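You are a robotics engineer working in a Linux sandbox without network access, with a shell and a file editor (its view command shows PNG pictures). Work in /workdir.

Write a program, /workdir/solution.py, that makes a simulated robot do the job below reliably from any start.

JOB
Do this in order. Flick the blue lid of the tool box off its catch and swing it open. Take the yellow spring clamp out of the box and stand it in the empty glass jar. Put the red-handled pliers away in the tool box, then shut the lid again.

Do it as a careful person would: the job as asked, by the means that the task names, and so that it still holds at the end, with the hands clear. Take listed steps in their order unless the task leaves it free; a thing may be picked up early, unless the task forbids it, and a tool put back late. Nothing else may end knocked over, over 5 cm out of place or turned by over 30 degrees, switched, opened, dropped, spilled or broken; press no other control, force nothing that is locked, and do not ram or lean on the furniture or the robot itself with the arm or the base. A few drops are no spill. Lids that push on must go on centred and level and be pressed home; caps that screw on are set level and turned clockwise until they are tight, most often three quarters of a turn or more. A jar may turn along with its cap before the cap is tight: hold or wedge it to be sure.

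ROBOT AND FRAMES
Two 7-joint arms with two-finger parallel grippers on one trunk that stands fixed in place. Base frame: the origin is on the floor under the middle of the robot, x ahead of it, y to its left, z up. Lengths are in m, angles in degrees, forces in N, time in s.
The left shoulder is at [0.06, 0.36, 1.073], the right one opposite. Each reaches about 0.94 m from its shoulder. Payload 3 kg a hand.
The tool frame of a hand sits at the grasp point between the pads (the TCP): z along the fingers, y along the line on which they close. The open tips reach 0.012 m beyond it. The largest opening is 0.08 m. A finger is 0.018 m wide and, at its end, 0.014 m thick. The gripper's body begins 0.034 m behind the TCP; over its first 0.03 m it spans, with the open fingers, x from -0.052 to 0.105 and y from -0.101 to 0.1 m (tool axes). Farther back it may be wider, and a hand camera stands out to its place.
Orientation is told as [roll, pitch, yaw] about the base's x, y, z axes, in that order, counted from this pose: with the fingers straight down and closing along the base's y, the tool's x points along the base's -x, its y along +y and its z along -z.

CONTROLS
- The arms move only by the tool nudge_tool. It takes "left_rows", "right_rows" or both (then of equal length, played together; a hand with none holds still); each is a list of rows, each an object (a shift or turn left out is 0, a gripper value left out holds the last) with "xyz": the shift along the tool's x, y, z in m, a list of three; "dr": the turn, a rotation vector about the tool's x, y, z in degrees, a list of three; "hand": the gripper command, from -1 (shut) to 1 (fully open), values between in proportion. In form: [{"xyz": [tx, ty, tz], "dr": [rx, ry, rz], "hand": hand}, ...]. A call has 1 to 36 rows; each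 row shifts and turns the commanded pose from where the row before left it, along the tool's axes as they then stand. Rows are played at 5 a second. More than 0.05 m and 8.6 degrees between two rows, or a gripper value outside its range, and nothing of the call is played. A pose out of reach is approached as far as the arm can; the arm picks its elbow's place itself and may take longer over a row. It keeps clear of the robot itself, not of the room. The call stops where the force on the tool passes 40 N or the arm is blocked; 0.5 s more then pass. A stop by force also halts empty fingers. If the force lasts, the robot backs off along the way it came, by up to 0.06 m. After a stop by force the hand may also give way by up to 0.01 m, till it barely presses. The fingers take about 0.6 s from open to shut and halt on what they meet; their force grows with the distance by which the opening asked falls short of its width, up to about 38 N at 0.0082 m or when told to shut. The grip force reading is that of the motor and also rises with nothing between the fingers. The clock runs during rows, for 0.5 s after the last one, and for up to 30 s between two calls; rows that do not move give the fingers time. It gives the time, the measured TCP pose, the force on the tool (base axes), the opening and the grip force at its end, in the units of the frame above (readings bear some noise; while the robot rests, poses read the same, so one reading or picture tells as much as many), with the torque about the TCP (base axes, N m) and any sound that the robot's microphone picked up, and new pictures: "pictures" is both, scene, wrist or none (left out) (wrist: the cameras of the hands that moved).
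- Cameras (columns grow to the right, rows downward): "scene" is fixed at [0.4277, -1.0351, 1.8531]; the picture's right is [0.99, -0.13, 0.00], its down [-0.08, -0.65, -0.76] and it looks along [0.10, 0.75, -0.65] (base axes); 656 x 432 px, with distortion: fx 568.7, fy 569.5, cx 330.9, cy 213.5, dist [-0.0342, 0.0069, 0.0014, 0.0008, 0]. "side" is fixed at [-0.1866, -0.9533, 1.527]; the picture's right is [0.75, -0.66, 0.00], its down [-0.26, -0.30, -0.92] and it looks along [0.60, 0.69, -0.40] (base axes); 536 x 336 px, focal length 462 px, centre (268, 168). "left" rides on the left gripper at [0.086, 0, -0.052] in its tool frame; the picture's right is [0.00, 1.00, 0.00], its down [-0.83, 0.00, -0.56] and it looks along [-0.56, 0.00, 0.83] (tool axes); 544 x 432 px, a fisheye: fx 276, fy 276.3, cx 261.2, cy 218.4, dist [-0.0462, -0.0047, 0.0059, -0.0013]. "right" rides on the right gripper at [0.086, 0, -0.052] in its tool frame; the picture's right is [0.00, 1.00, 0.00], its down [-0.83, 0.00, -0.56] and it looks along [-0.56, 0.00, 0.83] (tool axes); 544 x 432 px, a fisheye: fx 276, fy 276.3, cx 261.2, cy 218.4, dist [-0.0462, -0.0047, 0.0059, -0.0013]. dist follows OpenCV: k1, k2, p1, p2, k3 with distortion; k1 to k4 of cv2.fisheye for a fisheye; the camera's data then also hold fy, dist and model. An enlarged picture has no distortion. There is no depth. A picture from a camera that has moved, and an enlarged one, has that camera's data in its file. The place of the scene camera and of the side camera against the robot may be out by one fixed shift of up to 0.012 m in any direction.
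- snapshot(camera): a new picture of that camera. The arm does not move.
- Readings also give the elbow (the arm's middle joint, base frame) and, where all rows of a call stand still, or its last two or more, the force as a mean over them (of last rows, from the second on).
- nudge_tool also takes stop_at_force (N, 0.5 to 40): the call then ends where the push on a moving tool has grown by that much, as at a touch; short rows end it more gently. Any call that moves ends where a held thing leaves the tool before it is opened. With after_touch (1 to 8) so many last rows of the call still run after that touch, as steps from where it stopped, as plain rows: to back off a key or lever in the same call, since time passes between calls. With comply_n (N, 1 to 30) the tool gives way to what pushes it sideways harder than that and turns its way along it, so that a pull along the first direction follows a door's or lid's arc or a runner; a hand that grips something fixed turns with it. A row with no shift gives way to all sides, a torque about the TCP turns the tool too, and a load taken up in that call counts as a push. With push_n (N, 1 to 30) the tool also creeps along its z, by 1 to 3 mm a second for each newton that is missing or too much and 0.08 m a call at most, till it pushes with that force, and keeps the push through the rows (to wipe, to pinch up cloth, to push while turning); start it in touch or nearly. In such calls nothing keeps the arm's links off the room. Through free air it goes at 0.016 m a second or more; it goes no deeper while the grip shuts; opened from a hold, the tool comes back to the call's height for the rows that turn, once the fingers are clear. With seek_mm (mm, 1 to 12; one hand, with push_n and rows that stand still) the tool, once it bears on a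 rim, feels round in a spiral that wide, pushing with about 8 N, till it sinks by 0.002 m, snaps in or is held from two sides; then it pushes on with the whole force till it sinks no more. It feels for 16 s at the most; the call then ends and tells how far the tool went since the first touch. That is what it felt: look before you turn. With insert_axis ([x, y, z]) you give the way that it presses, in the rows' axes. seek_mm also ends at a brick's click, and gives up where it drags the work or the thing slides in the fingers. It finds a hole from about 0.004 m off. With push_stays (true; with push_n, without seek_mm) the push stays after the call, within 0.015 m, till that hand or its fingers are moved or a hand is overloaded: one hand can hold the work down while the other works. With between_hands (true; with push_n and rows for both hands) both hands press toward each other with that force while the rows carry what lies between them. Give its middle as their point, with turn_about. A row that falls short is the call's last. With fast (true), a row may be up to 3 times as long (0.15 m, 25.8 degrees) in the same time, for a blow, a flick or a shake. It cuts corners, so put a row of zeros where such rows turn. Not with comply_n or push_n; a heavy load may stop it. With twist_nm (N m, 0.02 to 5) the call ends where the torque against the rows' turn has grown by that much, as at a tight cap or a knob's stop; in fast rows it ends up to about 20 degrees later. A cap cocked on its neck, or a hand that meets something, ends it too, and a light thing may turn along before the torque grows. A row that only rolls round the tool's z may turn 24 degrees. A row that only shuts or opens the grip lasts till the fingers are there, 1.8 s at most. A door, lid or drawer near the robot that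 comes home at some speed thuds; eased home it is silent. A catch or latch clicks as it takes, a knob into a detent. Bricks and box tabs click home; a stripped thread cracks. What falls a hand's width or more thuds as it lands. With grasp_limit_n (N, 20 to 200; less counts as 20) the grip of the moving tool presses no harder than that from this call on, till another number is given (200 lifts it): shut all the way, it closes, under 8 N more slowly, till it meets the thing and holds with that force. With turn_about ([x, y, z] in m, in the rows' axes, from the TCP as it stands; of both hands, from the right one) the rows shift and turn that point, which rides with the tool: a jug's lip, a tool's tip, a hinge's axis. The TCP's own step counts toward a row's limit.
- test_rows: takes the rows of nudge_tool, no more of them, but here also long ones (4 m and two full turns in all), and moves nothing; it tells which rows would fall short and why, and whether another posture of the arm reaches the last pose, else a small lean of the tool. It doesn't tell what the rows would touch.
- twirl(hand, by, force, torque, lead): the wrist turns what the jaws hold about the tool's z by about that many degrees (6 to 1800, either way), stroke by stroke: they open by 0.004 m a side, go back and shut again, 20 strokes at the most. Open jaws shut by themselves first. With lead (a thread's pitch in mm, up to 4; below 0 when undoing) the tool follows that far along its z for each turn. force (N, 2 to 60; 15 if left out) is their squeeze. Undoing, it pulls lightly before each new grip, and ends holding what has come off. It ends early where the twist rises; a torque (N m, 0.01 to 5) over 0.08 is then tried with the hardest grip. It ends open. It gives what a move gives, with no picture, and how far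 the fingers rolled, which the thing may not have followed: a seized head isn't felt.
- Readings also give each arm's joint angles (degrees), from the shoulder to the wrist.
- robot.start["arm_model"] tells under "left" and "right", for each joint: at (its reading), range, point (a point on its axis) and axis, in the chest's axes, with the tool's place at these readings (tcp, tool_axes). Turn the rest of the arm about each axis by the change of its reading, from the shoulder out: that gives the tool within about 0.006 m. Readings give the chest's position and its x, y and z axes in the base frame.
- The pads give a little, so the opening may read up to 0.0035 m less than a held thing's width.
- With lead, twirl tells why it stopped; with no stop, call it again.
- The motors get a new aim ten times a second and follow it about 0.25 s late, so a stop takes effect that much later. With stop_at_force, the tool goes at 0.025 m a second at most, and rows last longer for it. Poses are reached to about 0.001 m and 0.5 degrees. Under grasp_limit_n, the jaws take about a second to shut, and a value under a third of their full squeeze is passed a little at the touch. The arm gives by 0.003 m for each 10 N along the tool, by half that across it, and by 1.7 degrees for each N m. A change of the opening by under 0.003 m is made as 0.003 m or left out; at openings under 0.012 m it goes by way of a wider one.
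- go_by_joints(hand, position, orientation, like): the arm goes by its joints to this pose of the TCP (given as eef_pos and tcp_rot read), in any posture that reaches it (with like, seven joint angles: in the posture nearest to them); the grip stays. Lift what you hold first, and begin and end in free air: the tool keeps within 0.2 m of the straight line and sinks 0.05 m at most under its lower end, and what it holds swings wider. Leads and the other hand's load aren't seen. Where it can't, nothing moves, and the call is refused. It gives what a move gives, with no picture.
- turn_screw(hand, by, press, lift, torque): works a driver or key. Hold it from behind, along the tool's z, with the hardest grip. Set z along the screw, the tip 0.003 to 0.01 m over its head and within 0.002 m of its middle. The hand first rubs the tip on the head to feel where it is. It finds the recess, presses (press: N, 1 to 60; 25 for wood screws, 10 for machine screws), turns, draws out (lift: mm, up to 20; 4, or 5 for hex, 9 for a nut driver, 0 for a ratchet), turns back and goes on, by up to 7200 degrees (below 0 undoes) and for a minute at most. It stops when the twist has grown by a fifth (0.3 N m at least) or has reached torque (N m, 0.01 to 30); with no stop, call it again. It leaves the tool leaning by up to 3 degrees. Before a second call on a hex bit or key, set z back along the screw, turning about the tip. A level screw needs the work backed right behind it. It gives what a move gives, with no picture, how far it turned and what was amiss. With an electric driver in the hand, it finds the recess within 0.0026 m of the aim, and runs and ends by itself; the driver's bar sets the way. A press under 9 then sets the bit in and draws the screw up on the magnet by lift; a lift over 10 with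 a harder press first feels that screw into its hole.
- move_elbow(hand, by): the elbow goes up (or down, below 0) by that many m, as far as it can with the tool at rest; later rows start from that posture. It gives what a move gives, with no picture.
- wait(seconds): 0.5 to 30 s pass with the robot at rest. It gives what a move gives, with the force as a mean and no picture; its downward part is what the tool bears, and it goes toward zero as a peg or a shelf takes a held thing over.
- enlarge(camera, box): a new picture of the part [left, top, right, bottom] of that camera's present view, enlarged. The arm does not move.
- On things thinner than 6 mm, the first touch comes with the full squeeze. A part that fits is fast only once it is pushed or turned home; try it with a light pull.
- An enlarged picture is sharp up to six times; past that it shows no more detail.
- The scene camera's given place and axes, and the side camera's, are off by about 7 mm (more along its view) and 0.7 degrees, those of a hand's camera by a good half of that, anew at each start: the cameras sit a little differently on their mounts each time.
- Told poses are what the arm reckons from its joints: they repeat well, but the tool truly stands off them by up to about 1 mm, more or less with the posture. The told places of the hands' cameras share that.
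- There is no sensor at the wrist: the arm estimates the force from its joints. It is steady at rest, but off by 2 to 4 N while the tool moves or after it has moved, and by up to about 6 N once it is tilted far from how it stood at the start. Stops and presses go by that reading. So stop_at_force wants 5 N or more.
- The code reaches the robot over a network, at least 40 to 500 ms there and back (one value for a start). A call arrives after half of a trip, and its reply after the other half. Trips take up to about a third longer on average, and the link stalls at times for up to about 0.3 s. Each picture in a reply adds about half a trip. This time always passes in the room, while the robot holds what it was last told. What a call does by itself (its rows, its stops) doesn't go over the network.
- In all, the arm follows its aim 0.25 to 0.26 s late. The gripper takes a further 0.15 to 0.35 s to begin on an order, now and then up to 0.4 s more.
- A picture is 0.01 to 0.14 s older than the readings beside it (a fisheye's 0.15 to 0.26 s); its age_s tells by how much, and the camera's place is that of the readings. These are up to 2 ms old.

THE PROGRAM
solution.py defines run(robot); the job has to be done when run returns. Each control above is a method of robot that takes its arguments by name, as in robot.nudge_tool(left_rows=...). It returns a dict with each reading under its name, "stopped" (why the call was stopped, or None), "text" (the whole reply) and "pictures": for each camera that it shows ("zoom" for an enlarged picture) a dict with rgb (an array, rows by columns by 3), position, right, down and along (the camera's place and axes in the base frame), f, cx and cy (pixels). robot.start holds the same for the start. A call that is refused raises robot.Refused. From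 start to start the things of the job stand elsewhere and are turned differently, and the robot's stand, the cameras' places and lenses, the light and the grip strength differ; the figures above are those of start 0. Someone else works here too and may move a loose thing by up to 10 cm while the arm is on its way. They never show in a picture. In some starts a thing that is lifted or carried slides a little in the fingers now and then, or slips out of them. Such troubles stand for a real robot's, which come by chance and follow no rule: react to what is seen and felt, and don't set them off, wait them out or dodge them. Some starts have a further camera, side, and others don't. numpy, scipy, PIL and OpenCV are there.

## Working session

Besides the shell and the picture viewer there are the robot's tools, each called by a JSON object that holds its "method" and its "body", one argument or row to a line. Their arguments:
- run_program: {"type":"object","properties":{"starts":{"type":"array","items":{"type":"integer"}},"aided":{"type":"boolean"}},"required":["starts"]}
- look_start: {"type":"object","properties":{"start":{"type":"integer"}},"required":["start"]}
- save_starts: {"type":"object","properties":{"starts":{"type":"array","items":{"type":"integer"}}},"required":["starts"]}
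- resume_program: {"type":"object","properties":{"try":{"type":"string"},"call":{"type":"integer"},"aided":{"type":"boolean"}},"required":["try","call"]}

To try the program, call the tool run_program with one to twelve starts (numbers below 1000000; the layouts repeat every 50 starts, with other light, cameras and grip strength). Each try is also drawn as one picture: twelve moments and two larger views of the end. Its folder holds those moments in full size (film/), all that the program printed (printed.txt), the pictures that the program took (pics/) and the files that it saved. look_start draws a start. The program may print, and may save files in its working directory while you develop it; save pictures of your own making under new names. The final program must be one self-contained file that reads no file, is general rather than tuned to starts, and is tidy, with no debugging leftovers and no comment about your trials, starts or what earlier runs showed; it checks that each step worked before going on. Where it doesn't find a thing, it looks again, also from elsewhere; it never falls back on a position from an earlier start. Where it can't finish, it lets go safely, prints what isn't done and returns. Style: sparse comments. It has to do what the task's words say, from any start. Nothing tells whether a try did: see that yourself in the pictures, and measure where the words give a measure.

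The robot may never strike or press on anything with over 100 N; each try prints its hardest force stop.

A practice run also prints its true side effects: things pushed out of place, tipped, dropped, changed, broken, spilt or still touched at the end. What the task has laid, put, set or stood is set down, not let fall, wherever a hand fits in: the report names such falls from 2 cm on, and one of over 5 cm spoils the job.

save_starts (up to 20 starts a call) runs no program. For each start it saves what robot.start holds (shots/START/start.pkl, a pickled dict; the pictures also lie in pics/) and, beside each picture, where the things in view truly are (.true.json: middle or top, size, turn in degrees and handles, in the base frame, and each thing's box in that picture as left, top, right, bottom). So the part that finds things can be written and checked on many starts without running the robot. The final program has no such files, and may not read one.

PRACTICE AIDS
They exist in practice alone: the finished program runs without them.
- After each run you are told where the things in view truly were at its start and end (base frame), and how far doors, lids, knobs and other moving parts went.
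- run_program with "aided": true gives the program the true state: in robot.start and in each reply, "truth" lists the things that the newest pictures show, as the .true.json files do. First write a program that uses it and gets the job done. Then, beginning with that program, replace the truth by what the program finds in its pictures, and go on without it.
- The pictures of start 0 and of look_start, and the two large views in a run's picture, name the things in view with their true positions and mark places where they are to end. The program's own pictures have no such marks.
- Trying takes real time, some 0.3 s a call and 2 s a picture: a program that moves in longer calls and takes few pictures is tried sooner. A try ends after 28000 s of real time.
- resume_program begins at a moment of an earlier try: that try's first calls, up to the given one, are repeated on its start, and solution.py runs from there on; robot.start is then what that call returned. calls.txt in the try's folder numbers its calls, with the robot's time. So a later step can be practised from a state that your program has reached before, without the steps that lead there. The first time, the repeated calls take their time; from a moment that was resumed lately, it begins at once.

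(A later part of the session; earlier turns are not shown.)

```bash
cd /workdir; cat src/00_head.py src/30_arm.py src/40_hand.py
```

```text
"""Open the tool box, stand its spring clamp in the jar, put the pliers in the box and shut it."""
import itertools
import warnings
from contextlib import contextmanager, suppress
from dataclasses import dataclass

import cv2
import numpy as np
from scipy.spatial.distance import cdist
from scipy.spatial.transform import Rotation

warnings.filterwarnings("ignore", message="Gimbal lock")

HANDS = ("right", "left")
UP = np.array([0.0, 0.0, 1.0])
FINGERS_DOWN = np.diag([-1.0, 1.0, -1.0])
FULL_OPENING = 0.08
TABLE_Z = 0.82


class Trouble(Exception):
    """A step that could not be done."""


class OutOfReach(Trouble):
    """No arm can go the way asked."""


# ---------------------------------------------------------------- geometry

def rot(axis, degrees):
    return Rotation.from_euler(axis, degrees, degrees=True).as_matrix()


def rotvec(degrees):
    return Rotation.from_rotvec(degrees, degrees=True).as_matrix()


def turn_between(a, b):
    return Rotation.from_matrix(a.T @ b).as_rotvec(degrees=True)


def unit(v):
    return v / np.maximum(np.linalg.norm(v, axis=-1, keepdims=True), 1e-12)


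def wrap(degrees):
    return (degrees + 180.0) % 360.0 - 180.0


def place(where, points):
    """Points of a thing that stands at where = (x, y, yaw), in the base frame; takes many wheres too."""
    where, points = np.asarray(where, float), np.asarray(points, float)
    x, y, yaw = (where[..., k].reshape(where.shape[:-1] + (1,) * (points.ndim - 1)) for k in range(3))
    cos, sin = np.cos(np.radians(yaw)), np.sin(np.radians(yaw))
    ahead, left, up = np.moveaxis(points, -1, 0)
    return np.stack(np.broadcast_arrays(x + cos * ahead - sin * left, y + sin * ahead + cos * left, up), -1)


def local(where, points):
    return (np.asarray(points, float) - [where[0], where[1], 0.0]) @ rot("z", where[2])


def pose_at(where, point, axes):
    return place(where, point), rot("z", where[2]) @ axes


def shifted(pose, by):
    return pose[0] + by, pose[1]


def backed(pose, distance):
    return shifted(pose, -distance * pose[1][:, 2])


def apart(a, b):
    """How far two poses are from each other, with a degree counted as 2 mm."""
    return np.linalg.norm(a[0] - b[0]) + 0.002 * np.linalg.norm(turn_between(a[1], b[1]))


def fill_in(poses, step, turn):
    """The way through the poses in small steps, less the first pose."""
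    way = []
    for (start, before), (end, after) in itertools.pairwise(poses):
        swing = turn_between(before, after)
        count = int(max(np.linalg.norm(end - start) / step, np.linalg.norm(swing) / turn)) + 1
        way += [(start + (end - start) * k / count, before @ rotvec(swing * k / count)) for k in range(1, count + 1)]
    return way


def lattice(*axes):
    return np.stack(np.meshgrid(*axes, indexing="ij"), -1).reshape(-1, len(axes))


def at_height(spots, z):
    return np.pad(spots, ((0, 0), (0, 1)), constant_values=z)


def span(half, step):
    count = int(round(half / step))
    return np.arange(-count, count + 1) * step


# ---------------------------------------------------------------- arms

class Arm:
    """Kinematics of one arm, for many postures at a time, and balls that cover it."""

    def __init__(self, start, hand):
        model = start["arm_model"][hand]
        chest, origin = np.array(start["chest axes"], float).T, np.array(start["chest position"], float)
        self.zero = np.array(model["at"], float)
        self.low, self.high = np.array(model["range"], float).T
        self.points = np.array(model["point"]) @ chest.T + origin
        self.axes = unit(np.array(model["axis"]) @ chest.T)
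        self.tcp = chest @ model["tcp"] + origin
        self.tool = chest @ np.array(model["tool_axes"]).T
        self.cross = np.cross(np.eye(3), self.axes[:, None])
        self.cover()

    def cover(self):
        shoulder, elbow, wrist = self.points[[1, 3, 5]]
        upper = self.axes[2] * np.sign(self.axes[2] @ (elbow - shoulder))
        fore = self.axes[4] * np.sign(self.axes[4] @ (wrist - elbow))
        finger = self.tool[:, 2]
        hub = self.tcp + finger * ((wrist - self.tcp) @ finger)
        bulge = unit(np.cross(hub - wrist, finger))
        balls = [(3, shoulder + 0.25 * upper, 0.068)]
        balls += [(4, elbow + d * self.axes[3], 0.064) for d in (-0.055, 0, 0.055)]
        balls += [(5, wrist - d * fore + b * bulge, r) for d, b, r in (
            (0.29, 0, 0.064), (0.22, 0.005, 0.06), (0.16, 0.05, 0.05), (0.11, 0.085, 0.036),
            (0.06, 0.09, 0.038), (0, 0.08, 0.054), (0, 0.03, 0.055))]
        balls += [(6, wrist, 0.055)] + [(6, hub + d * finger, 0.052) for d in (-0.045, 0.01, 0.065)]
        self.link = np.array([b[0] for b in balls])
        self.centres = np.array([b[1] for b in balls])
        self.radii = np.array([b[2] for b in balls])

    def links(self, q):
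        angle = np.radians(np.atleast_2d(q) - self.zero)[..., None, None]
        own = np.eye(3) + np.sin(angle) * self.cross + (1 - np.cos(angle)) * (self.cross @ self.cross)
        shift = self.points - np.einsum("nkij,kj->nki", own, self.points)
        turns, shifts = [np.tile(np.eye(3), (len(own), 1, 1))], [np.zeros((len(own), 3))]
        for k in range(7):
            shifts.append(shifts[-1] + np.einsum("nij,nj->ni", turns[-1], shift[:, k]))
            turns.append(turns[-1] @ own[:, k])
        return np.stack(turns, 1), np.stack(shifts, 1)

    def forward(self, q):
        """TCP places, tool axes and Jacobians (turns weighted as 0.25 m a radian)."""
        turns, shifts = self.links(q)
        tcp = turns[:, 7] @ self.tcp + shifts[:, 7]
        points = np.einsum("nkij,kj->nki", turns[:, :7], self.points) + shifts[:, :7]
        axes = np.einsum("nkij,kj->nki", turns[:, :7], self.axes)
        jacobian = np.concatenate([np.cross(axes, tcp[:, None] - points), 0.25 * axes], -1)
        return tcp, turns[:, 7] @ self.tool, jacobian.transpose(0, 2, 1)

    def balls(self, q):
        turns, shifts = self.links(q)
        return (turns[:, self.link] @ self.centres[..., None])[..., 0] + shifts[:, self.link]

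    def solve(self, position, axes, q, rounds):
        """Postures near q that reach the poses, and which of them got there."""
        q = np.atleast_2d(q).astype(float)
        for left in range(rounds, -1, -1):
            tcp, tool, jacobian = self.forward(q)
            turn = Rotation.from_matrix(axes @ tool.transpose(0, 2, 1)).as_rotvec()
            error = np.concatenate([position - tcp, 0.25 * turn], -1)
            size = np.linalg.norm(error, axis=1)
            if not left or size.max() < 1e-4:
                return q, size < 5e-4
            square = jacobian @ jacobian.transpose(0, 2, 1) + 1e-4 * np.eye(6)
            step = np.degrees(np.einsum("nik,ni->nk", jacobian, np.linalg.solve(square, error[..., None])[..., 0]))
            step *= np.minimum(1, 20 / np.maximum(np.abs(step).max(1, keepdims=True), 1e-9))
            q = np.clip(q + step, self.low, self.high)

    def track(self, positions, axes, q):
        """Follows rows of poses (one row for each posture); gives the postures and which rows were kept to."""
        postures, kept = [], np.ones(len(q), bool)
        for k in range(positions.shape[1]):
            moved, there = self.solve(positions[:, k], axes[:, k], q, 5)
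            kept &= there & (np.abs(moved - q).max(1) < 35)
            q = moved
            postures.append(q)
        return np.stack(postures, 1), kept

    def strain(self, q):
        """Grows near the joints' limits and near singular postures."""
        margin = np.minimum(q - self.low, self.high - q)
        weakest = np.linalg.svd(self.forward(q)[2], compute_uv=False)[:, -1]
        return (np.clip(1 - margin / 18, 0, 1) ** 2).sum(1) * 4 + np.clip(1 - weakest / 0.06, 0, 1) ** 2 * 4


class Hand:
    """One arm of the robot with its gripper and camera."""

    BODY = np.array([[0, y, z, 0.031] for y in span(0.072, 0.036) for z in (-0.064, -0.1)]
                    + [[-0.034, y, -0.075, 0.02] for y in span(0.035, 0.035)]
                    + [[0.093, 0, -0.062, 0.018], [0.058, 0, -0.08, 0.012]])

    def __init__(self, robot, readings, side):
        self.robot, self.readings, self.side = robot, readings, side
        self.arm = Arm(readings, side)
        self.aim = self.pose()
        self.held = self.seat = None
        self.parked = False
        self.shut_lid_angle = 0.0
        self.mount, _ = find_mount(readings["pictures"][side], self.opening())

    def read(self, name):
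        return np.array(self.readings[f"{self.side}_{name}"], float)

    def pose(self):
        return self.read("eef_pos"), rot("xyz", self.read("tcp_rot")) @ FINGERS_DOWN

    def joints(self):
        return self.read("joint angles")

    def opening(self):
        return float(self.read("opening"))

    def grips_something(self):
        return self.opening() > 0.012 and self.read("finger_force") > 3

    def heard(self, sound):
        return sound in self.readings["text"]

    def fingers(self, opening):
        """Balls that cover the fingers and what they hold."""
        balls = [[0, side * (opening / 2 + y), z, radius] for side in (-1, 1)
                 for y, z, radius in ((0.007, 0.002, 0.01), (0.017, -0.022, 0.012))]
        if self.held:
            balls += [[*(self.seat[0] + self.seat[1] @ ball[:3]), ball[3]] for ball in self.held.balls]
        return np.array(balls)

    def view(self, picture):
        view = View(picture, self.mount)
        view.mask_gripper(self.pose(), self.opening())
        return view

    def look(self):
        reply = self.robot.snapshot(camera=self.side)
        return self.view(reply["pictures"][self.side])

    def note(self, reply):
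        self.readings.update(reply)
        if reply["stopped"]:
            self.aim = self.pose()
        return reply["stopped"]

    def play(self, rows, **options):
        return self.note(self.robot.nudge_tool(**{f"{self.side}_rows": rows}, **options))

    def follow(self, poses, step=0.03, turn=7.0, **options):
        """Moves through the poses; gives why the arm stopped short, or None."""
        while poses:
            way = fill_in([self.aim, *poses], step, turn)
            part = way[:36]
            rows = [{"xyz": (before.T @ (end - start)).tolist(), "dr": turn_between(before, after).tolist()}
                    for (start, before), (end, after) in itertools.pairwise([self.aim, *part])]
            self.aim = part[-1]
            stopped = self.play(rows, **options)
            # A springy thing that gives in the fingers can be reported as lost.
            if stopped and not ("left the tool" in stopped and self.grips_something()):
                return stopped
            poses = way[np.argmin([apart(pose, self.aim) for pose in part]) + 1 if stopped else 36:]
        return None

    def check(self, stopped):
        if self.held and not self.grips_something():
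            lost, self.held = self.held, None
            raise Trouble(f"the {lost.name} slipped out of the fingers")
        if stopped:
            raise Trouble(f"the {self.side} arm {stopped}")

    def move(self, *poses, step=0.03, turn=7.0):
        """Moves through free air and makes sure of the last pose."""
        for _ in range(3):
            self.check(self.follow(poses, step, turn))
            if apart(self.pose(), poses[-1]) < 0.0035:
                return
            self.aim, poses = self.pose(), poses[-1:]
        if apart(self.pose(), poses[-1]) > 0.01:
            raise Trouble(f"the {self.side} arm fell short of its aim")

    def feel(self, pose, force, by=()):
        """Goes toward the pose till it meets something; gives the distance that is left."""
        self.follow([*by, pose], step=0.005, stop_at_force=force)
        return np.linalg.norm(self.pose()[0] - pose[0])

    @contextmanager
    def leaving_by(self, *poses):
        """Makes sure that the hand comes out of a tight place, whatever happens in it."""
        try:
            yield
        except Trouble:
            self.follow(poses, step=0.015)
            raise
        self.move(*poses, step=0.015)

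    def grip(self, *openings):
        rows = [{"hand": opening / 0.04 - 1} for opening in openings]
        if self.play(rows + rows[-1:]):
            self.play(rows[-1:] * 2)
        return self.opening()

    def set_opening(self, opening):
        if abs(self.opening() - opening) > 0.002:
            self.grip(opening)

    def release(self, opening):
        self.held = None
        self.grip(*np.linspace(self.opening(), min(opening, FULL_OPENING), 5)[1:])

    def go_by_joints(self, q, pose=None):
        self.aim = pose or tuple(part[0] for part in self.arm.forward(q)[:2])
        angles = Rotation.from_matrix(self.aim[1] @ FINGERS_DOWN).as_euler("xyz", degrees=True)
        try:
            reply = self.robot.go_by_joints(hand=self.side, position=self.aim[0].tolist(),
                                            orientation=angles.tolist(), like=q.tolist())
        except self.robot.Refused as refusal:
            self.aim = self.pose()
            raise Trouble(str(refusal)) from None
        self.check(self.note(reply))
```

```bash
cd /workdir; cat src/50_plan.py src/10_view.py
```

```text
# ---------------------------------------------------------------- keeping clear
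# Blocks are x from, x to, y from, y to, z from, z to. The furniture is told from the box's place.

ROBOT = [[-0.2, 0.17, -0.5, 0.5, 0, 0.74], [-0.2, -0.07, -0.06, 0.06, 0, 2],
         [-0.01, 0.13, 0.29, 0.43, 0, 1.12], [-0.01, 0.13, -0.43, -0.29, 0, 1.12]]
COUNTER = [[-0.2, 0.45, -1.3, 0.8, 0.6, TABLE_Z]]
FURNITURE = [[0.45, 1, -2, 2, 0, 2], [-2, 1, 0.8, 1, 0, 2], [0.285, 0.45, -0.7, 0.8, 1.26, 1.45],
             [-2, -0.69, 0.5, 0.8, 0, 2], [-0.7, -0.075, 0.555, 0.8, 1.03, 1.6], [-0.44, -0.36, 0.52, 0.56, 1.2, 1.4],
             [0.155, 0.42, -0.085, 0.265, 0.82, 1.06], [0.1, 0.42, -0.63, -0.135, 0.82, 0.905],
             [0.08, 0.12, 0.43, 0.72, 0.82, 0.88], [0.2, 0.35, 0.38, 0.78, 0.82, 0.96],
             [0, 0.4, -1.2, -0.85, 0.82, 1.25]]
BOX_WALLS = [[-0.102, -0.094, -0.197, 0.197, TABLE_Z, BOX_RIM], [0.094, 0.11, -0.197, 0.197, TABLE_Z, BOX_RIM],
             [-0.102, 0.11, 0.189, 0.197, TABLE_Z, BOX_RIM], [-0.102, 0.11, -0.197, -0.189, TABLE_Z, BOX_RIM]]
LID = [[-0.22, 0, -0.198, 0.198, 0, 0.06], [-0.125, -0.085, -0.08, 0.08, 0.06, 0.09]]
JAR = [[-0.042, 0.042, -0.042, 0.042, TABLE_Z, JAR_RIM]]
JAR_UNSEEN = [[-0.19, 0.1, -0.72, -0.22, TABLE_Z, JAR_RIM]]
CLAMP_IN_JAR = [[-0.04, 0.04, -0.04, 0.04, JAR_RIM, 1.0]]


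@dataclass
class Way:
    """A row of tool poses that would do a step; cost says how little it is liked."""
    poses: list
    cost: float = 0.0
    note: object = None


class Planner:
    """Picks hands, postures and routes that keep the arms clear of the room and of each other."""

    def __init__(self, hands):
        self.hands = hands
        self.things = {}
        self.random = np.random.default_rng(0)
        self.put("robot", ROBOT, (np.zeros(3), np.eye(3)))

    def put(self, name, blocks, pose):
        self.things[name] = (np.array(blocks, float).reshape(-1, 3, 2), pose)

    def distances(self, points, names):
        nearest = np.full(points.shape[:-1], 1.0, np.float32)
        for name in names:
            blocks, (origin, axes) = self.things[name]
            inside = ((points - origin) @ axes).astype(np.float32)
            for block in blocks.astype(np.float32):
                beyond = np.maximum(np.maximum(block[:, 0] - inside, inside - block[:, 1]), 0)
                nearest = np.minimum(nearest, np.sqrt(np.einsum("...i,...i", beyond, beyond)))
        return nearest

    def from_other_arm(self, hand, points):
        other = next(h for h in self.hands if h is not hand)
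        position, axes = other.pose()
        parts = np.vstack([other.BODY, other.fingers(other.opening())])
        centres = np.vstack([other.arm.balls(other.joints())[0], position + parts[:, :3] @ axes.T])
        radii = np.concatenate([other.arm.radii, parts[:, 3]]) + 0.02
        return (cdist(points.reshape(-1, 3), centres) - radii).min(1).reshape(points.shape[:-1])

    def clearance(self, hand, points, radii, skip):
        nearest = self.distances(points, set(self.things) - set(skip))
        if "other arm" not in skip:
            nearest = np.minimum(nearest, self.from_other_arm(hand, points))
        return (nearest - radii).min(-1)

    def arm_clearance(self, hand, q, skip=()):
        balls = hand.arm.balls(q.reshape(-1, 7))
        return self.clearance(hand, balls, hand.arm.radii + 0.004, skip).reshape(q.shape[:-1])

    def tool_clearance(self, hand, positions, axes, opening, touch=(), skip=()):
        """The fingers and their load may touch some things; others are skipped altogether."""
        result = np.inf
        for parts, left_out in ((hand.BODY, skip), (hand.fingers(opening), (*touch, *skip))):
            points = positions[..., None, :] + parts[:, :3] @ np.swapaxes(axes, -1, -2)
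            result = np.minimum(result, self.clearance(hand, points, parts[:, 3], left_out))
        return result

    def rank(self, ways, hands, opening=None, touch=(), skip=(), margin=0.0):
        """The ways that can be done, best first, each with a hand and a first posture for it."""
        positions, axes = stacked([way.poses[:1] + fill_in(way.poses, 0.05, 15) for way in ways])
        options = []
        for hand in hands:
            room = self.tool_clearance(hand, positions, axes, hand.opening() if opening is None else opening,
                                       (*touch, "counter"), skip).min(1)
            cost = np.array([way.cost for way in ways]) + crowding(room - margin)
            liked = np.argsort(cost)[:min(60, np.isfinite(cost).sum())]
            if not len(liked):
                continue
            arm, now = hand.arm, hand.joints()
            direct, kept = arm.track(*stacked([fill_in([hand.aim, ways[k].poses[0]], 0.05, 15) for k in liked]),
                                     np.tile(now, (len(liked), 1)))
            which = np.concatenate([liked[kept], np.resize(liked, 900)])
            seeds = np.vstack([direct[kept, -1], self.random.uniform(arm.low + 15, arm.high - 15, (900, 7))])
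            detour = (np.arange(len(which)) >= kept.sum()) * (3.0 if hand.held else 1.5) + hand.parked
            first, there = arm.solve(positions[which, 0], axes[which, 0], seeds, 30)
            if not there.any():
                continue
            which, first, detour = which[there], first[there], detour[there]
            q, kept = arm.track(positions[which], axes[which], first)
            total = (cost[which] + detour + 0.012 * np.abs(first - now).max(1) + np.where(kept, 0, np.inf)
                     + arm.strain(q.reshape(-1, 7)).reshape(len(q), -1).max(1)
                     + 2 * crowding(self.arm_clearance(hand, q, skip).min(1)))
            options += [(total[k], ways[which[k]], hand, first[k]) for k in np.flatnonzero(np.isfinite(total))]
        if not options:
            raise OutOfReach("no arm can get there without touching something")
        return [option[1:] for option in sorted(options, key=lambda option: option[0])]

    def best_hand(self, ways, skip=(), **options):
        return self.rank(ways, self.hands, skip=(*skip, "other arm"), **options)[0][1]

    def bring(self, hand, ways, **options):
        """Brings the hand to the start of the best way that it has a route to."""
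        tried = []
        for way, _, posture in self.rank(ways, [hand], **options):
            if len(tried) < 8 and all(np.abs(posture - other).max() > 30 for other in tried):
                if self.travel(hand, way.poses[0], posture):
                    return way
                tried.append(posture)
        raise Trouble(f"no clear route for the {hand.side} arm")

    def route_clearance(self, hand, q):
        positions, axes, _ = hand.arm.forward(q.reshape(-1, 7))
        tool = self.tool_clearance(hand, positions, axes, hand.opening()).reshape(q.shape[:-1])
        return np.minimum(tool, self.arm_clearance(hand, q)), positions.reshape(*q.shape[:-1], 3)

    def travel(self, hand, pose, goal):
        """Moves the hand to the pose, with its arm in about the goal posture; False if no route is clear."""
        now = hand.joints()
        ends, _ = self.route_clearance(hand, np.array([now, goal]))
        q, kept = hand.arm.track(*stacked([fill_in([hand.aim, pose], 0.02, 7)]), now[None])
        if kept[0] and np.abs(q[0, -1] - goal).max() < 15:
            if self.route_clearance(hand, q[0])[0].min() > min(0.02, ends.min() - 0.004):
                hand.move(pose, step=0.025 if hand.held else 0.04)
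                return True
        share = np.linspace(0, 1, 41)
        needed = np.minimum(0.03, np.minimum(ends[0] + 0.2 * share, ends[1] + 0.2 * (1 - share)) - 0.004)
        for vias, spread in ((1, 15), (1, 40), (2, 30), (2, 55), (3, 45), (3, 70)):
            nodes = np.tile(np.linspace(now, goal, vias + 2), (250, 1, 1))
            nodes[1:, 1:-1] += self.random.normal(0, spread, (249, vias, 7)) * self.random.random((249, 1, 1))
            nodes[:, 1:-1] = np.clip(nodes[:, 1:-1], hand.arm.low + 5, hand.arm.high - 5)
            weights = np.clip(1 - np.abs(share[:, None] * (vias + 1) - np.arange(vias + 2)), 0, 1)
            room, positions = self.route_clearance(hand, weights @ nodes)
            length = np.linalg.norm(np.diff(positions, axis=1), axis=2).sum(1)
            cost = length + 0.003 * np.abs(np.diff(nodes, axis=1)).max(2).sum(1) + 0.1 * crowding(room[:, 3:-3].min(1))
            if hand.held:
                cost += 10 * self.distances(positions * [1, 1, 0] + TABLE_Z * UP, ("counter",)).max(1)
            cost = np.where((room > needed).all(1), cost, np.inf)
            if np.isfinite(cost.min()):
                stops = [start + (end - start) * part for start, end in itertools.pairwise(nodes[cost.argmin()])
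                         for part in np.linspace(0, 1, int(np.abs(end - start).max() / 40) + 2)[1:]]
                for stop in stops[:-1]:
                    hand.go_by_joints(stop)
                hand.go_by_joints(goal, pose)
                return True
        return False


def stacked(rows):
    """Rows of poses as arrays of one length."""
    longest = max(map(len, rows))
    rows = [row + row[-1:] * (longest - len(row)) for row in rows]
    return np.array([[pose[0] for pose in row] for row in rows]), np.array([[pose[1] for pose in row] for row in rows])


def crowding(clearance):
    return np.where(clearance > 0, 0.03 / (np.abs(clearance) + 0.004), np.inf)


# ---------------------------------------------------------------- pictures

GREY, BLUE, GREEN, YELLOW = (1 / 3, 1 / 3, 1 / 3), (-1, 0, 1), (-1, 1, 0), (0.5, 0.5, -1)


class View:
    """A picture with its lens; mount corrects the camera's told place (shift, turn in its axes)."""

    def __init__(self, picture, mount=np.zeros(6)):
        self.rgb = np.asarray(picture["rgb"])
        u, _, v = np.linalg.svd(np.array([picture[k] for k in ("right", "down", "along")], float))
        self.position = np.array(picture["position"], float) + mount[:3] @ (u @ v)
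        self.axes = rotvec(mount[3:]).T @ (u @ v)
        self.focal = np.array([picture["f"], picture.get("fy", picture["f"])], float)
        self.centre = np.array([picture["cx"], picture["cy"]], float)
        self.dist = np.array(picture.get("dist", np.zeros(5)), float)
        self.fisheye = picture.get("model") == "fisheye"
        self.log = np.log(cv2.GaussianBlur(self.rgb.astype(np.float32), (0, 0), 0.8) + 8)
        self.open = np.zeros(self.rgb.shape[:2], np.float32)
        self.open[3:-3, 3:-3] = 1
        if self.fisheye:
            rows, columns = np.indices(self.open.shape)
            self.open *= np.hypot(columns - self.centre[0], rows - self.centre[1]) < 0.96 * self.focal[0]

    def mask_gripper(self, pose, opening):
        def drawn(points):
            return self.project(pose[0] + np.array(points) @ pose[1].T).round().astype(np.int32)

        for side in (-1, 1):
            tip = lattice([-0.01, 0.01], side * (opening / 2 + np.array([-0.002, 0.016])), [0.013, -0.005])
            root = lattice([-0.011, 0.011], side * (opening / 2 + np.array([0.005, 0.029])), [-0.02, -0.034])
            cv2.fillConvexPoly(self.open, cv2.convexHull(drawn(np.vstack([tip, root]))), 0)
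        body = drawn(lattice([0.022], span(0.1, 0.01), [-0.034]))
        cv2.fillPoly(self.open, [np.vstack([body, [[body[-1, 0], 2000], [body[0, 0], 2000]]]).astype(np.int32)], 0)

    def pixels(self, rays):
        k = self.dist
        if self.fisheye:
            side = np.hypot(rays[..., 0], rays[..., 1]) + 1e-12
            angle = np.arctan2(side, rays[..., 2])
            a2 = angle * angle
            scale = angle * (1 + a2 * (k[0] + a2 * (k[1] + a2 * (k[2] + a2 * k[3])))) / side
            return rays[..., :2] * scale[..., None] * self.focal + self.centre
        flat = rays[..., :2] / np.maximum(rays[..., 2:], 1e-3)
        r2 = np.minimum((flat * flat).sum(-1, keepdims=True), 2.0)
        return flat * (1 + r2 * (k[0] + r2 * k[1])) * self.focal + self.centre

    def project(self, points):
        return self.pixels((np.asarray(points, float) - self.position) @ self.axes.T)

    def shows(self, uv):
        return sample(self.open, uv) > 0.5

    def contrast(self, red, green, blue):
        return self.log @ np.array([red, green, blue], np.float32)


def sample(image, uv):
    flat = np.ascontiguousarray(uv, np.float32).reshape(-1, 2)
    padded = np.pad(flat, ((0, -len(flat) % 256), (0, 0))).reshape(-1, 256, 2)
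    values = cv2.remap(image, padded, None, cv2.INTER_LINEAR).reshape(-1, *image.shape[2:])
    return values[:len(flat)].reshape(uv.shape[:-1] + image.shape[2:])


def best_fit(score, trials, steps, rounds=4):
    """The best of the trials, refined on ever finer lattices, and its score."""
    for k in range(rounds + 1):
        values = np.concatenate([score(part) for part in np.array_split(trials, len(trials) // 4000 + 1)])
        best = trials[values.argmax()]
        trials = best + lattice(*[span(2, 1) * step / 2 ** (k + 1) for step in steps])
    return best, values.max()


def edge(start, end, high_side, count):
    """Points along an edge, each with a neighbour along it and one on its high side."""
    start, end = np.array(start, float), np.array(end, float)
    points = start + np.outer((np.arange(count) + 0.5) / count, end - start)
    return np.stack([points, points + 0.001 * unit(end - start), points + 0.001 * np.array(high_side)], 1)


def outline(corners, z, count):
    """Edges from corner to corner (x, y), for which it doesn't matter which side is the high one."""
    corners = at_height(np.array(corners), z)
    return np.concatenate([edge(a, b, np.cross(unit(b - a), UP), count) for a, b in itertools.pairwise(corners)])


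def both_sides(*edges):
    edges = np.concatenate(edges)
    return np.concatenate([edges, edges * [1, -1, 1]])


def edge_normals(uv):
    along = unit(uv[..., 1, :] - uv[..., 0, :])
    normal = np.stack([-along[..., 1], along[..., 0]], -1)
    return normal * np.sign(((uv[..., 2, :] - uv[..., 0, :]) * normal).sum(-1, keepdims=True))


def edge_steps(image, uv, reach):
    normal = edge_normals(uv)
    return sample(image, uv[..., 0, :] + reach * normal) - sample(image, uv[..., 0, :] - reach * normal)


def fit_edges(view, tint, pixels_of, guess, sigma, reaches, least, either=False):
    """Adjusts the parameters till the edges lie on steps of their tint in the picture.

    Returns them with the share of the edge points in sight that agree."""
    x, sigma = np.array(guess, float), np.array(sigma, float)
    agree = 0.0
    for reach in reaches:
        uv = pixels_of(x)
        at, normal = uv[:, 0], edge_normals(uv)
        ok = view.shows(at)
        if ok.sum() < 10:
            return x, 0.0
        offsets = span(reach + 2.5, 0.5)
        profile = (sample(view.log, at[:, None] + offsets[:, None] * normal[:, None]) * np.reshape(tint, (-1, 1, 3))).sum(-1)
        answer = profile[:, 8:-2] - profile[:, 2:-8]
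        answer = np.where(np.reshape(either, (-1, 1)), np.abs(answer), answer)
        offsets = offsets[5:-5]
        best = (answer * np.exp(-0.5 * (offsets / reach) ** 2))[:, 1:-1].argmax(1) + 1
        before, peak, after = (answer[np.arange(len(at)), best + d] for d in (-1, 0, 1))
        miss = offsets[best] + np.clip(0.25 * (after - before) / np.maximum(2 * peak - before - after, 1e-6), -1, 1)
        trust = ok * np.clip(peak / least - 0.5, 0, 1)
        slope = np.stack([((pixels_of(x + 0.01 * d)[:, 0] - at) * normal).sum(-1) * 100 for d in np.diag(sigma)], 1)
        step = np.zeros(len(x))
        for scale in (reach, reach / 2, max(reach / 4, 0.7), max(reach / 4, 0.7)):
            weight = trust / (1 + ((miss - slope @ step) / scale) ** 2) ** 2 / 2
            step = np.linalg.solve(slope.T * weight @ slope + np.eye(len(x)),
                                   slope.T @ (weight * miss) - (x - guess) / sigma)
        x += step * sigma
        agree = ((np.abs(miss - slope @ step) < 1.5) & (trust > 0.3)).sum() / ok.sum()
    return x, agree


# ---------------------------------------------------------------- hand cameras

CAMERA_PLACE = np.array([0.0864, 0.0, -0.0517])
CAMERA_AXES = np.array([[0.0, 1.0, 0.0], [-0.827, 0.0, -0.5622], [-0.5622, 0.0, 0.827]])


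def finger_edges(opening):
    """Edges of the fingers in the tool frame, and which of them may be lighter on either side."""
    y = opening / 2
    pad = both_sides(edge([0.0088, y + 0.0092, -0.004], [0.0088, y + 0.0092, 0.0098], [0, 1, 0], 14),
                     edge([0.0075, y + 0.008, -0.0046], [-0.008, y + 0.008, -0.0046], [0, 1, 0], 12))
    rim = both_sides(edge([0.0088, y + 0.0144, -0.004], [0.0088, y + 0.0144, 0.0098], [0, 1, 0], 6),
                     edge([0.0088, y + 0.001, 0.0108], [0.0088, y + 0.0135, 0.0108], [0, 0, 1], 8),
                     edge([-0.0088, y + 0.001, -0.0046], [-0.0088, y + 0.007, -0.0046], [0, 0, 1], 4),
                     edge([0.0088, y + 0.0166, -0.0062], [0.0088, y + 0.0258, -0.0195], [0, 1, 0], 6))
    return np.concatenate([pad, rim]), np.arange(len(pad) + len(rim)) >= len(pad)


def find_mount(picture, opening):
    """How a hand camera sits off its told place, from where it sees its own fingers."""
    view = View(picture)
    edges, either = finger_edges(opening)
    rays = (edges - CAMERA_PLACE) @ CAMERA_AXES.T
    shifts = lattice(span(0.0091, 0.0007), span(0.0091, 0.0007), span(0.013, 0.001))
    steps = edge_steps(view.contrast(*GREY), view.pixels(rays[::2] - shifts[:, None, None]), 2.0)
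    score = np.clip(np.where(either[::2], np.abs(steps), steps), -0.3, 0.3).mean(1)
    guess = np.append(shifts[score.argmax()], 0.0)
    x, agree = fit_edges(view, GREY, lambda x: view.pixels((rays - x[:3]) @ rot("z", x[3])), guess,
                         [0.003, 0.003, 0.003, 0.4], (4, 3, 2, 2), 0.08, either=either)
    return np.array([*x[:3], 0.0, 0.0, x[3]]), agree
```

```bash
cd /workdir; cat src/20_find.py; cat dev/hooks.py; cat dev/tr.sh; dev/build.sh
```

```text
# ---------------------------------------------------------------- the box
# Its frame: x from the catch to the hinge, origin on the floor under its middle.

HINGE = np.array([0.106, 0.0, 0.944])
TAB = np.array([-0.2125, 0.0, 0.006])
BOX_FLOOR, BOX_RIM, WIDE_OPEN = 0.824, 0.943, 105.0

PLATE_EDGES = both_sides(edge([-0.215, 0.0904, 0.004], [-0.215, 0.0904, 0.019], [0, -1, 0], 6),
                         edge([-0.215, 0.1313, 0.004], [-0.215, 0.1313, 0.019], [0, 1, 0], 6),
                         edge([-0.214, 0.097, 0.023], [-0.214, 0.127, 0.023], [0, 0, 1], 8))
PLATE_FEET = both_sides(edge([-0.214, 0.097, -0.0129], [-0.214, 0.127, -0.0129], [0, 0, -1], 8))
SEAM_EDGES = both_sides(edge([-0.21, 0.04, 0.0004], [-0.21, 0.086, 0.0004], [0, 0, 1], 8))
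SKIRT_EDGES = both_sides(edge([-0.19, 0.1963, 0.0014], [-0.02, 0.1963, 0.0014], [0, -1, 0], 8))
BACK_EDGES = both_sides(edge([-0.001, 0.0, 0], [-0.001, 0.18, 0], [-1, 0, 0], 10))
RIM_EDGES = both_sides(edge([-0.085, 0.1974, BOX_RIM], [0.085, 0.1974, BOX_RIM], [0, -1, 0], 12),
                       edge([-0.1036, 0.0, BOX_RIM], [-0.1036, 0.08, BOX_RIM], [1, 0, 0], 8),
                       edge([-0.1036, 0.15, BOX_RIM], [-0.1036, 0.18, BOX_RIM], [1, 0, 0], 4))
NO_EDGES = np.zeros((0, 3, 3))
FROM_FRONT = (NO_EDGES, np.concatenate([PLATE_EDGES, SEAM_EDGES]))
FROM_ABOVE = (RIM_EDGES, np.concatenate([SKIRT_EDGES, BACK_EDGES]))
OVER_OPEN_LID = (NO_EDGES, np.concatenate([PLATE_EDGES, PLATE_FEET, SKIRT_EDGES]))


def on_lid(points, angle):
    return HINGE + np.asarray(points) @ rot("y", angle).T


def find_shut_box(views):
    """Roughly where the box stands, from the blue of its lid."""
    inner = lattice(span(0.088, 0.022), span(0.18, 0.03), [0.975])
    inner = inner[(np.abs(inner[:, :2]) > [0.08, 0.17]).any(1)]
    outer = inner * [0.116 / 0.088, 0.21 / 0.18, 1]
    masks = [cv2.GaussianBlur(np.clip(view.contrast(*BLUE) * 3, 0, 1), (0, 0), 1.5) for view in views]

    def score(trials):
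        total = 0
        for view, mask in zip(views, masks):
            uv_in, uv_out = view.project(place(trials, inner)), view.project(place(trials, outer))
            total = total + ((sample(mask, uv_in) - sample(mask, uv_out)) * view.shows(uv_in)).mean(1)
        return total / len(views)

    trials = lattice(0.55 + span(0.35, 0.025), span(0.8, 0.025), span(90, 15))
    trials = trials[np.abs(np.degrees(np.arctan2(trials[:, 1], trials[:, 0])) - trials[:, 2]) < 45]
    return best_fit(score, trials, [0.025, 0.025, 15])


def fit_box(view, where, angle, edges, reach):
    """The box's place and its lid's angle, and how well the picture agrees."""
    blue = cv2.GaussianBlur(view.contrast(*BLUE), (0, 0), 3)

    def pixels_of(places, lid):
        return view.project(place(places, np.concatenate([edges[0], on_lid(edges[1], lid)])))

    def score(trials):
        uv = pixels_of(trials, angle)
        return (np.clip(edge_steps(blue, uv, 7.0), -0.4, 0.4) * view.shows(uv[..., 0, :])).mean(1)

    def refined(guess):
        x, agree = fit_edges(view, BLUE, lambda x: pixels_of(x[:3], x[3]), [*guess, angle],
                             [0.01, 0.01, 3, 0.4 if len(edges[0]) else 3], (16, 12, 8, 5, 3, 3), 0.15)
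        lid = pixels_of(x[:3], x[3])[len(edges[0]):]
        inside = lid[:, 0] + 8 * edge_normals(lid)
        shown = view.shows(inside)
        is_blue = ((sample(blue, inside) > 0.13) & shown).sum() > max(shown.sum() / 2, 8)
        return x[:3], x[3], agree * is_blue

    step = 0.004 if reach < 0.05 else 0.007
    trials = where + lattice(span(reach, step), span(reach, step), span(200 * reach, 2))
    rough, _ = best_fit(score, trials, [step, step, 2], 2)
    return max(refined(where), refined(rough), key=lambda fit: fit[2])


# ---------------------------------------------------------------- the jar

JAR_RIM, JAR_FLOOR = 0.932, 0.828


def ring(radius, z, count):
    turn = np.linspace(0, 2 * np.pi, count, endpoint=False)
    return np.stack([radius * np.cos(turn), radius * np.sin(turn), np.full(count, z)], -1)


JAR_RINGS = np.vstack([ring(0.032, 0.931, 36), ring(0.0335, 0.922, 24), ring(0.039, 0.824, 24)])


def find_jar(view, trials, step, in_sight=70):
    """The best of these places for the jar, from the thin green rings at its neck and foot."""
    size = 0.003 * view.focal[0] / np.linalg.norm([*trials.mean(0), JAR_RIM] - view.position)
    green = cv2.GaussianBlur(view.contrast(*GREEN), (0, 0), max(0.4 * size, 0.5))
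    disc = cv2.getStructuringElement(cv2.MORPH_ELLIPSE, (2 * int(3 * size) + 3,) * 2)
    lines = np.minimum(cv2.morphologyEx(green, cv2.MORPH_TOPHAT, disc), 0.2)
    lines -= cv2.GaussianBlur(lines, (0, 0), 2 * size)

    def score(trials):
        uv = view.project(JAR_RINGS + at_height(trials, 0)[:, None])
        shown = view.shows(uv)
        return (sample(lines, uv) * shown).sum(1) / np.maximum(shown.sum(1), in_sight)

    return best_fit(score, trials, [step, step], 3)


def jar_has_moved(view, jar):
    """Whether a close picture should show some of the jar's neck at this place, and doesn't."""
    if view.shows(view.project(JAR_RINGS + [*jar, 0])).sum() < 16:
        return False
    spot, match = find_jar(view, jar + lattice(span(0.016, 0.002), span(0.016, 0.002)), 0.002, 16)
    return match < 0.025 or np.linalg.norm(spot - jar) > 0.008


# ---------------------------------------------------------------- the pliers and the clamp
# Their frames: x toward the jaws, origin where the fingers take them.

def red(view):
    return (np.minimum(view.contrast(1, -2, 1), view.contrast(1, -1, 0)) - 0.14) / 0.18


def yellow(view):
    return (view.contrast(-1, 2, -1) - 0.25) / 0.3


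@dataclass(eq=False)
class Tool:
    """How a tool looks (points on its coloured parts and plain ones beside them, for one half) and is held."""
    name: str
    colour: object
    coloured: np.ndarray
    plain: np.ndarray
    pivot: float
    splays: tuple
    squeezed: float
    thickness: float
    closing: tuple
    width: float
    balls: list

    def marks(self, splay=0.0):
        """The coloured and the plain points of both halves, with each handle swung out by that angle."""
        pivot = np.array([self.pivot, 0, 0])
        halves = ((points - pivot) @ rot("z", splay) + pivot for points in (self.coloured, self.plain))
        return [np.vstack([half, half * [1, -1, 1]]) for half in halves]


def stripe(path, count, aside=(0.0,)):
    x = np.linspace(path[0][0], path[-1][0], count)
    y = np.interp(x, *np.transpose(path))
    return np.vstack([np.stack([x, y + shift, 0 * x], -1) for shift in aside])


HANDLE = [(-0.086, 0.02), (-0.035, 0.019), (0.009, 0.013)]
SLEEVE, PAD = [(-0.04, 0.04), (0.002, 0.035)], [(0.091, 0.004), (0.105, 0.004)]
PLIERS = Tool("pliers", red, stripe(HANDLE, 12),
              np.vstack([stripe(HANDLE, 12, (-0.0115, 0.0115)), [[-0.093, 0.02, 0.008], [0.017, 0.012, 0.005]] * 3]),
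              pivot=0.043, splays=(0, 3, 6, 9, 12, 15, 18), squeezed=0.6, thickness=0.016, closing=(0.0,), width=0.046,
              balls=[[0.076, 0, 0, 0.008], [0.04, 0, 0, 0.012], [-0.084, 0.02, 0, 0.008], [-0.084, -0.02, 0, 0.008]])
CLAMP = Tool("clamp", yellow, np.vstack([stripe(SLEEVE, 6), stripe(PAD, 4)]),
             np.vstack([stripe(SLEEVE, 6, (-0.0105, 0.0105)), stripe(PAD, 4, (0.008,)),
                        [[0.112, 0.004, 0], [0.083, 0.004, 0], [0.015, 0.034, 0], [-0.052, 0.041, 0]] * 2]),
             pivot=0.042, splays=(0,), squeezed=4.3, thickness=0.023, closing=(0.076, 0.0725, 0.069), width=0.068,
             balls=[[0.098, 0, 0, 0.012], [0.07, 0.016, 0, 0.012], [0.07, -0.016, 0, 0.012]])
CLAMP_TIP = np.array([0.108, 0.0, 0.0])
CLAMP_YELLOW = np.concatenate([edge([0.107, 0.0068, 0.0112], [0.107, 0.0102, 0.0112], [-1, 0, 0], 5),
                               edge([0.0884, 0.0062, -0.0112], [0.0884, 0.0095, -0.0112], [1, 0, 0], 5),
                               edge([0.091, 0.0106, 0.0112], [0.105, 0.0113, 0.0112], [0, -1, 0], 6),
                               edge([-0.0453, 0.0325, 0.0068], [-0.0453, 0.037, 0.0068], [1, 0, 0], 6),
                               edge([-0.037, 0.0416, 0.0056], [-0.022, 0.0409, 0.0056], [0, -1, 0], 6)])
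CLAMP_GREY = np.concatenate([
    outline([(0.01, 0.0313), (0.03, 0.0296), (0.05, 0.0295), (0.066, 0.0298), (0.078, 0.0288), (0.087, 0.0265), (0.094, 0.0236)], 0, 4),
    outline([(-0.034, 0.0254), (-0.015, 0.0201), (0.005, 0.0158), (0.022, 0.0132)], 0, 4),
    outline([(0.057, 0.0133), (0.07, 0.0142), (0.081, 0.0131)], 0, 3),
    outline(ring(0.0066, 0, 16)[:9, :2] + [0.04, 0], 0.0104, 1)])
STANDING = np.array([[0.0, 0.0, -1.0], [0.0, -1.0, 0.0], [-1.0, 0.0, 0.0]])


def colour_mask(view, colour, distance):
    blur = max(0.0012 * view.focal[0] / distance, 0.6)
    return cv2.GaussianBlur(np.clip(colour(view), 0, 1), (0, 0), blur)


def mark_score(view, mask, coloured, plain):
    """How well the points match the mask, with the worse half of the tool counting more."""
    on, off = (sample(mask, view.project(points)).reshape(len(points), 2, -1).mean(-1) for points in (coloured, plain))
    return ((on - off).mean(1) + (on - off).min(1)) / 2


def find_lying(view, tool, floor, spots):
    """Where the tool lies flat on this floor over one of the spots, and how well it matches."""
    z = floor + 0.6 * tool.thickness
    mask = colour_mask(view, tool.colour, view.position[2] - z)
    uv = view.project(at_height(spots, z))
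    hits = spots[(sample(mask, uv) > 0.4) & view.shows(uv)]
    hits = at_height(hits[::len(hits) // 200 + 1], 0.0)
    yaws = np.arange(0, 360, 8.0)
    found = None, 0.0
    for splay in tool.splays if len(hits) else ():
        coloured, plain = (points + z * UP for points in tool.marks(splay))
        offsets = place(np.outer(yaws, UP), coloured[1:len(coloured) // 2:4])
        offsets[..., 2] = -yaws[:, None]
        fit = best_fit(lambda trials: mark_score(view, mask, place(trials, coloured), place(trials, plain)),
                       (hits[:, None, None] - offsets).reshape(-1, 3), [0.006, 0.006, 6])
        found = max(found, fit, key=lambda option: option[1])
        if found[1] > 0.85:
            break
    return found


def find_held(view, tool, pose, guess):
    """How the tool sits in the hand (its origin and axes in the tool frame), and how well it matches."""
    mask = colour_mask(view, tool.colour, 0.11)
    coloured, plain = tool.marks(-tool.squeezed)

    def seats(trials):
        axes = guess[1] @ Rotation.from_euler("YZ", trials[:, :2], degrees=True).as_matrix()
        return guess[0] + trials[:, 2:3] * axes[..., 0] + trials[:, 3:] * axes[..., 2], axes

    def score(trials):
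        origin, axes = seats(trials)
        origin, axes = pose[0] + origin @ pose[1].T, np.swapaxes(pose[1] @ axes, 1, 2)
        match = mark_score(view, mask, origin[:, None] + coloured @ axes, origin[:, None] + plain @ axes)
        return match - 0.01 * ((trials / [12, 20, 0.008, 0.003]) ** 2).sum(1)

    best, match = best_fit(score, lattice(span(100, 4), span(9, 3), span(0.028, 0.004), span(0.004, 0.004)),
                           [4, 3, 0.004, 0.004])
    return tuple(part[0] for part in seats(best[None])), match


def fit_clamp(view, pose, rough):
    """The clamp's seat in the hand, closely, from its outline; and how well the picture agrees."""
    half = np.concatenate([CLAMP_YELLOW, CLAMP_GREY]) - [CLAMP.pivot, 0, 0]
    grey = np.tile(np.arange(len(half)) >= len(CLAMP_YELLOW), 2)

    def seat(x):
        return x[:3], rough[1] @ rot("y", x[3]) @ rot("z", x[4])

    def pixels_of(x):
        origin, axes = seat(x)
        points = both_sides(half @ rot("z", x[5]) + [CLAMP.pivot, 0, 0])
        return view.project(pose[0] + (origin + points @ axes.T) @ pose[1].T)

    fits = [fit_edges(view, np.where(grey[:, None], GREY, YELLOW), pixels_of,
                      [*rough[0] - 0.006 * rough[1][:, 2], pitch, 0, 0], [0.006, 0.002, 0.006, 6, 3, 1.5],
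                      (12, 8, 6, 4, 3, 2, 2), 0.15, grey) for pitch in (0, 5, 10)]
    x, agree = max(fits, key=lambda fit: fit[1])
    return seat(x), agree


def standing_match(view, jar):
    """How well the picture shows the clamp standing jaws down in the jar."""
    mask = colour_mask(view, yellow, np.linalg.norm([*jar, JAR_RIM] - view.position))
    coloured, plain = ((points - CLAMP_TIP) @ STANDING.T for points in CLAMP.marks(-2.0))

    def score(trials):
        turn = np.swapaxes(Rotation.from_euler("ZY", trials[:, :2], degrees=True).as_matrix(), 1, 2)
        neck = np.array([*jar, JAR_RIM])
        drop = np.outer(trials[:, 2] - JAR_RIM, UP)[:, None]
        return mark_score(view, mask, neck + (coloured + drop) @ turn, neck + (plain + drop) @ turn)

    return best_fit(score, lattice(span(90, 10), span(16, 4), 0.84 + span(0.016, 0.004)), [10, 4, 0.004], 2)[1]




# ================= DEV HOOKS
import pickle, time, traceback
np.set_printoptions(precision=4, suppress=True, linewidth=220)
_log = []
_out = print
_tracefile = open("trace.txt", "w")
def print(*a):
    if str(a[0]).startswith(("Trying", "Not done", "Done")): _out(f"[{_state.get('calls')}]", *a)
    _out(" ".join(map(str, a)).replace("np.float64", "").replace("np.float32", "").replace("array", ""), file=_tracefile, flush=True)
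_state = {"n": 0, "last": None, "robot": None}
_NAMES = ("tool box", "tool box lid", "preserving jar", "pliers", "spring clamp")
def _truth(r):
    return {t["name"]: t for t in r.get("truth") or [] if t["name"] in _NAMES and "centre" in t}
_seen = {}
def _brief(T):
    out = []
    for k, v in T.items():
        line = f"{k.split()[-1]}: {v['centre']} " + " ".join(f"{a[:4]}={v[a]}" for a in ("yaw", "tilt", "now", "foot_top_z") if a in v)
        if _seen.get(k) != line: out.append(line)
        _seen[k] = line
    return "; ".join(out)
class _Spy:
    def __init__(s, robot):
        s._r = robot; s.start = robot.start; s.Refused = robot.Refused; s.calls = 0
    def __getattr__(s, name):
        f = getattr(s._r, name)
        def g(**k):
            r = f(**k); s.calls += 1; _state['calls'] = s.calls
            h = k.get("hand") or k.get("camera") or ("left" if "left_rows" in k else "right")
            _state["last"] = r
            if name in ("snapshot", "enlarge"):
                print(f"[{s.calls}] look {h}", _brief(_truth(r)))
            else:
                extra = [l for l in r["text"].split("\n") if not l.startswith(("left", "right", "chest", "clock"))]
                print(f"[{s.calls}] {name[:5]} {h} t={r['clock']}", r[h + "_eef_pos"], r[h + "_tcp_rot"], "F", r[h + "_ft_force"], "op", r[h + "_opening"], r[h + "_finger_force"], "q", [round(x) for x in r[h + "_joint angles"]], *extra)
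            return r
        return g
def _wrap_finder(name):
    f = globals()[name]
    def g(view, *a):
        out = f(view, *a)
        if not isinstance(view, list) and hasattr(view, "tag"):
            _log.append((name, view.tag, [x.name if isinstance(x, Tool) else x for x in a], out))
        print("   >", name, getattr(view, "tag", ""), [x.name for x in a if isinstance(x, Tool)], out if name not in ("find_held", "fit_clamp") else (out[0][0], Rotation.from_matrix(out[0][1] @ FLIPPED).as_euler("YZX", degrees=True), out[1]))
        return out
    globals()[name] = g
for _n in ("find_shut_box", "fit_box", "find_jar", "find_lying", "find_held", "fit_clamp", "jar_has_moved", "standing_match"):
    _wrap_finder(_n)
_look = Hand.look
def _look2(self):
    v = _look(self); _state["n"] += 1; v.tag = _state["n"]
    r = _state["last"]; p = dict(r["pictures"][self.side]); p["rgb"] = cv2.imencode(".png", p["rgb"])[1]
    _log.append(("view", v.tag, dict(picture=p, mount=self.mount, pose=self.pose(), opening=self.opening(), truth=_truth(r), side=self.side)))
    return v
Hand.look = _look2
def _trace(cls, name):
    f = getattr(cls, name)
    def g(self, *a, **k):
        t = time.process_time()
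        if cls is Job: print("==", name)
        out = f(self, *a, **k)
        if name == "travel": print("   travel", a[0].side, a[2].round(), out)
        return out
    setattr(cls, name, g)
_trace(Planner, "travel")
for _n in dir(Job):
    if _n in ("open_lid", "flick", "raise_lid", "lower_lid", "press_lid", "shut_lid", "take_clamp", "move_clamp", "aim_at_jar", "stand_clamp", "clamp_stands", "stow_pliers", "aim_at_box", "draw_aside", "hover", "locate", "locate_jar", "lay_on_counter", "lay_down", "survey", "let_go"):
        _trace(Job, _n)
_run = run
def run(robot):
    try:
        _run(_Spy(robot))
    except Exception:
        _out(traceback.format_exc().strip().split("\n")[-1]); print(traceback.format_exc())
    finally:
        pickle.dump(_log, open("log.pkl", "wb"))
#!/bin/bash
# tr.sh run from to
grep -v '^  File\|^    [a-z_~^]\|^Traceback' /workdir/runs/$1/trace.txt | awk -v a="${2:-0}" -v b="${3:-9999}" '{ if (match($0,/^\[[0-9]+\]/)) n=substr($0,2,RLENGTH-2)+0; if (n>=a && n<=b) print }' | sed -e 's/; the commanded pose is now the measured one//; s/  */ /g; s/ (the readings are from after the stop)//' | cut -c1-${W:-260}
1574 solution.py
```

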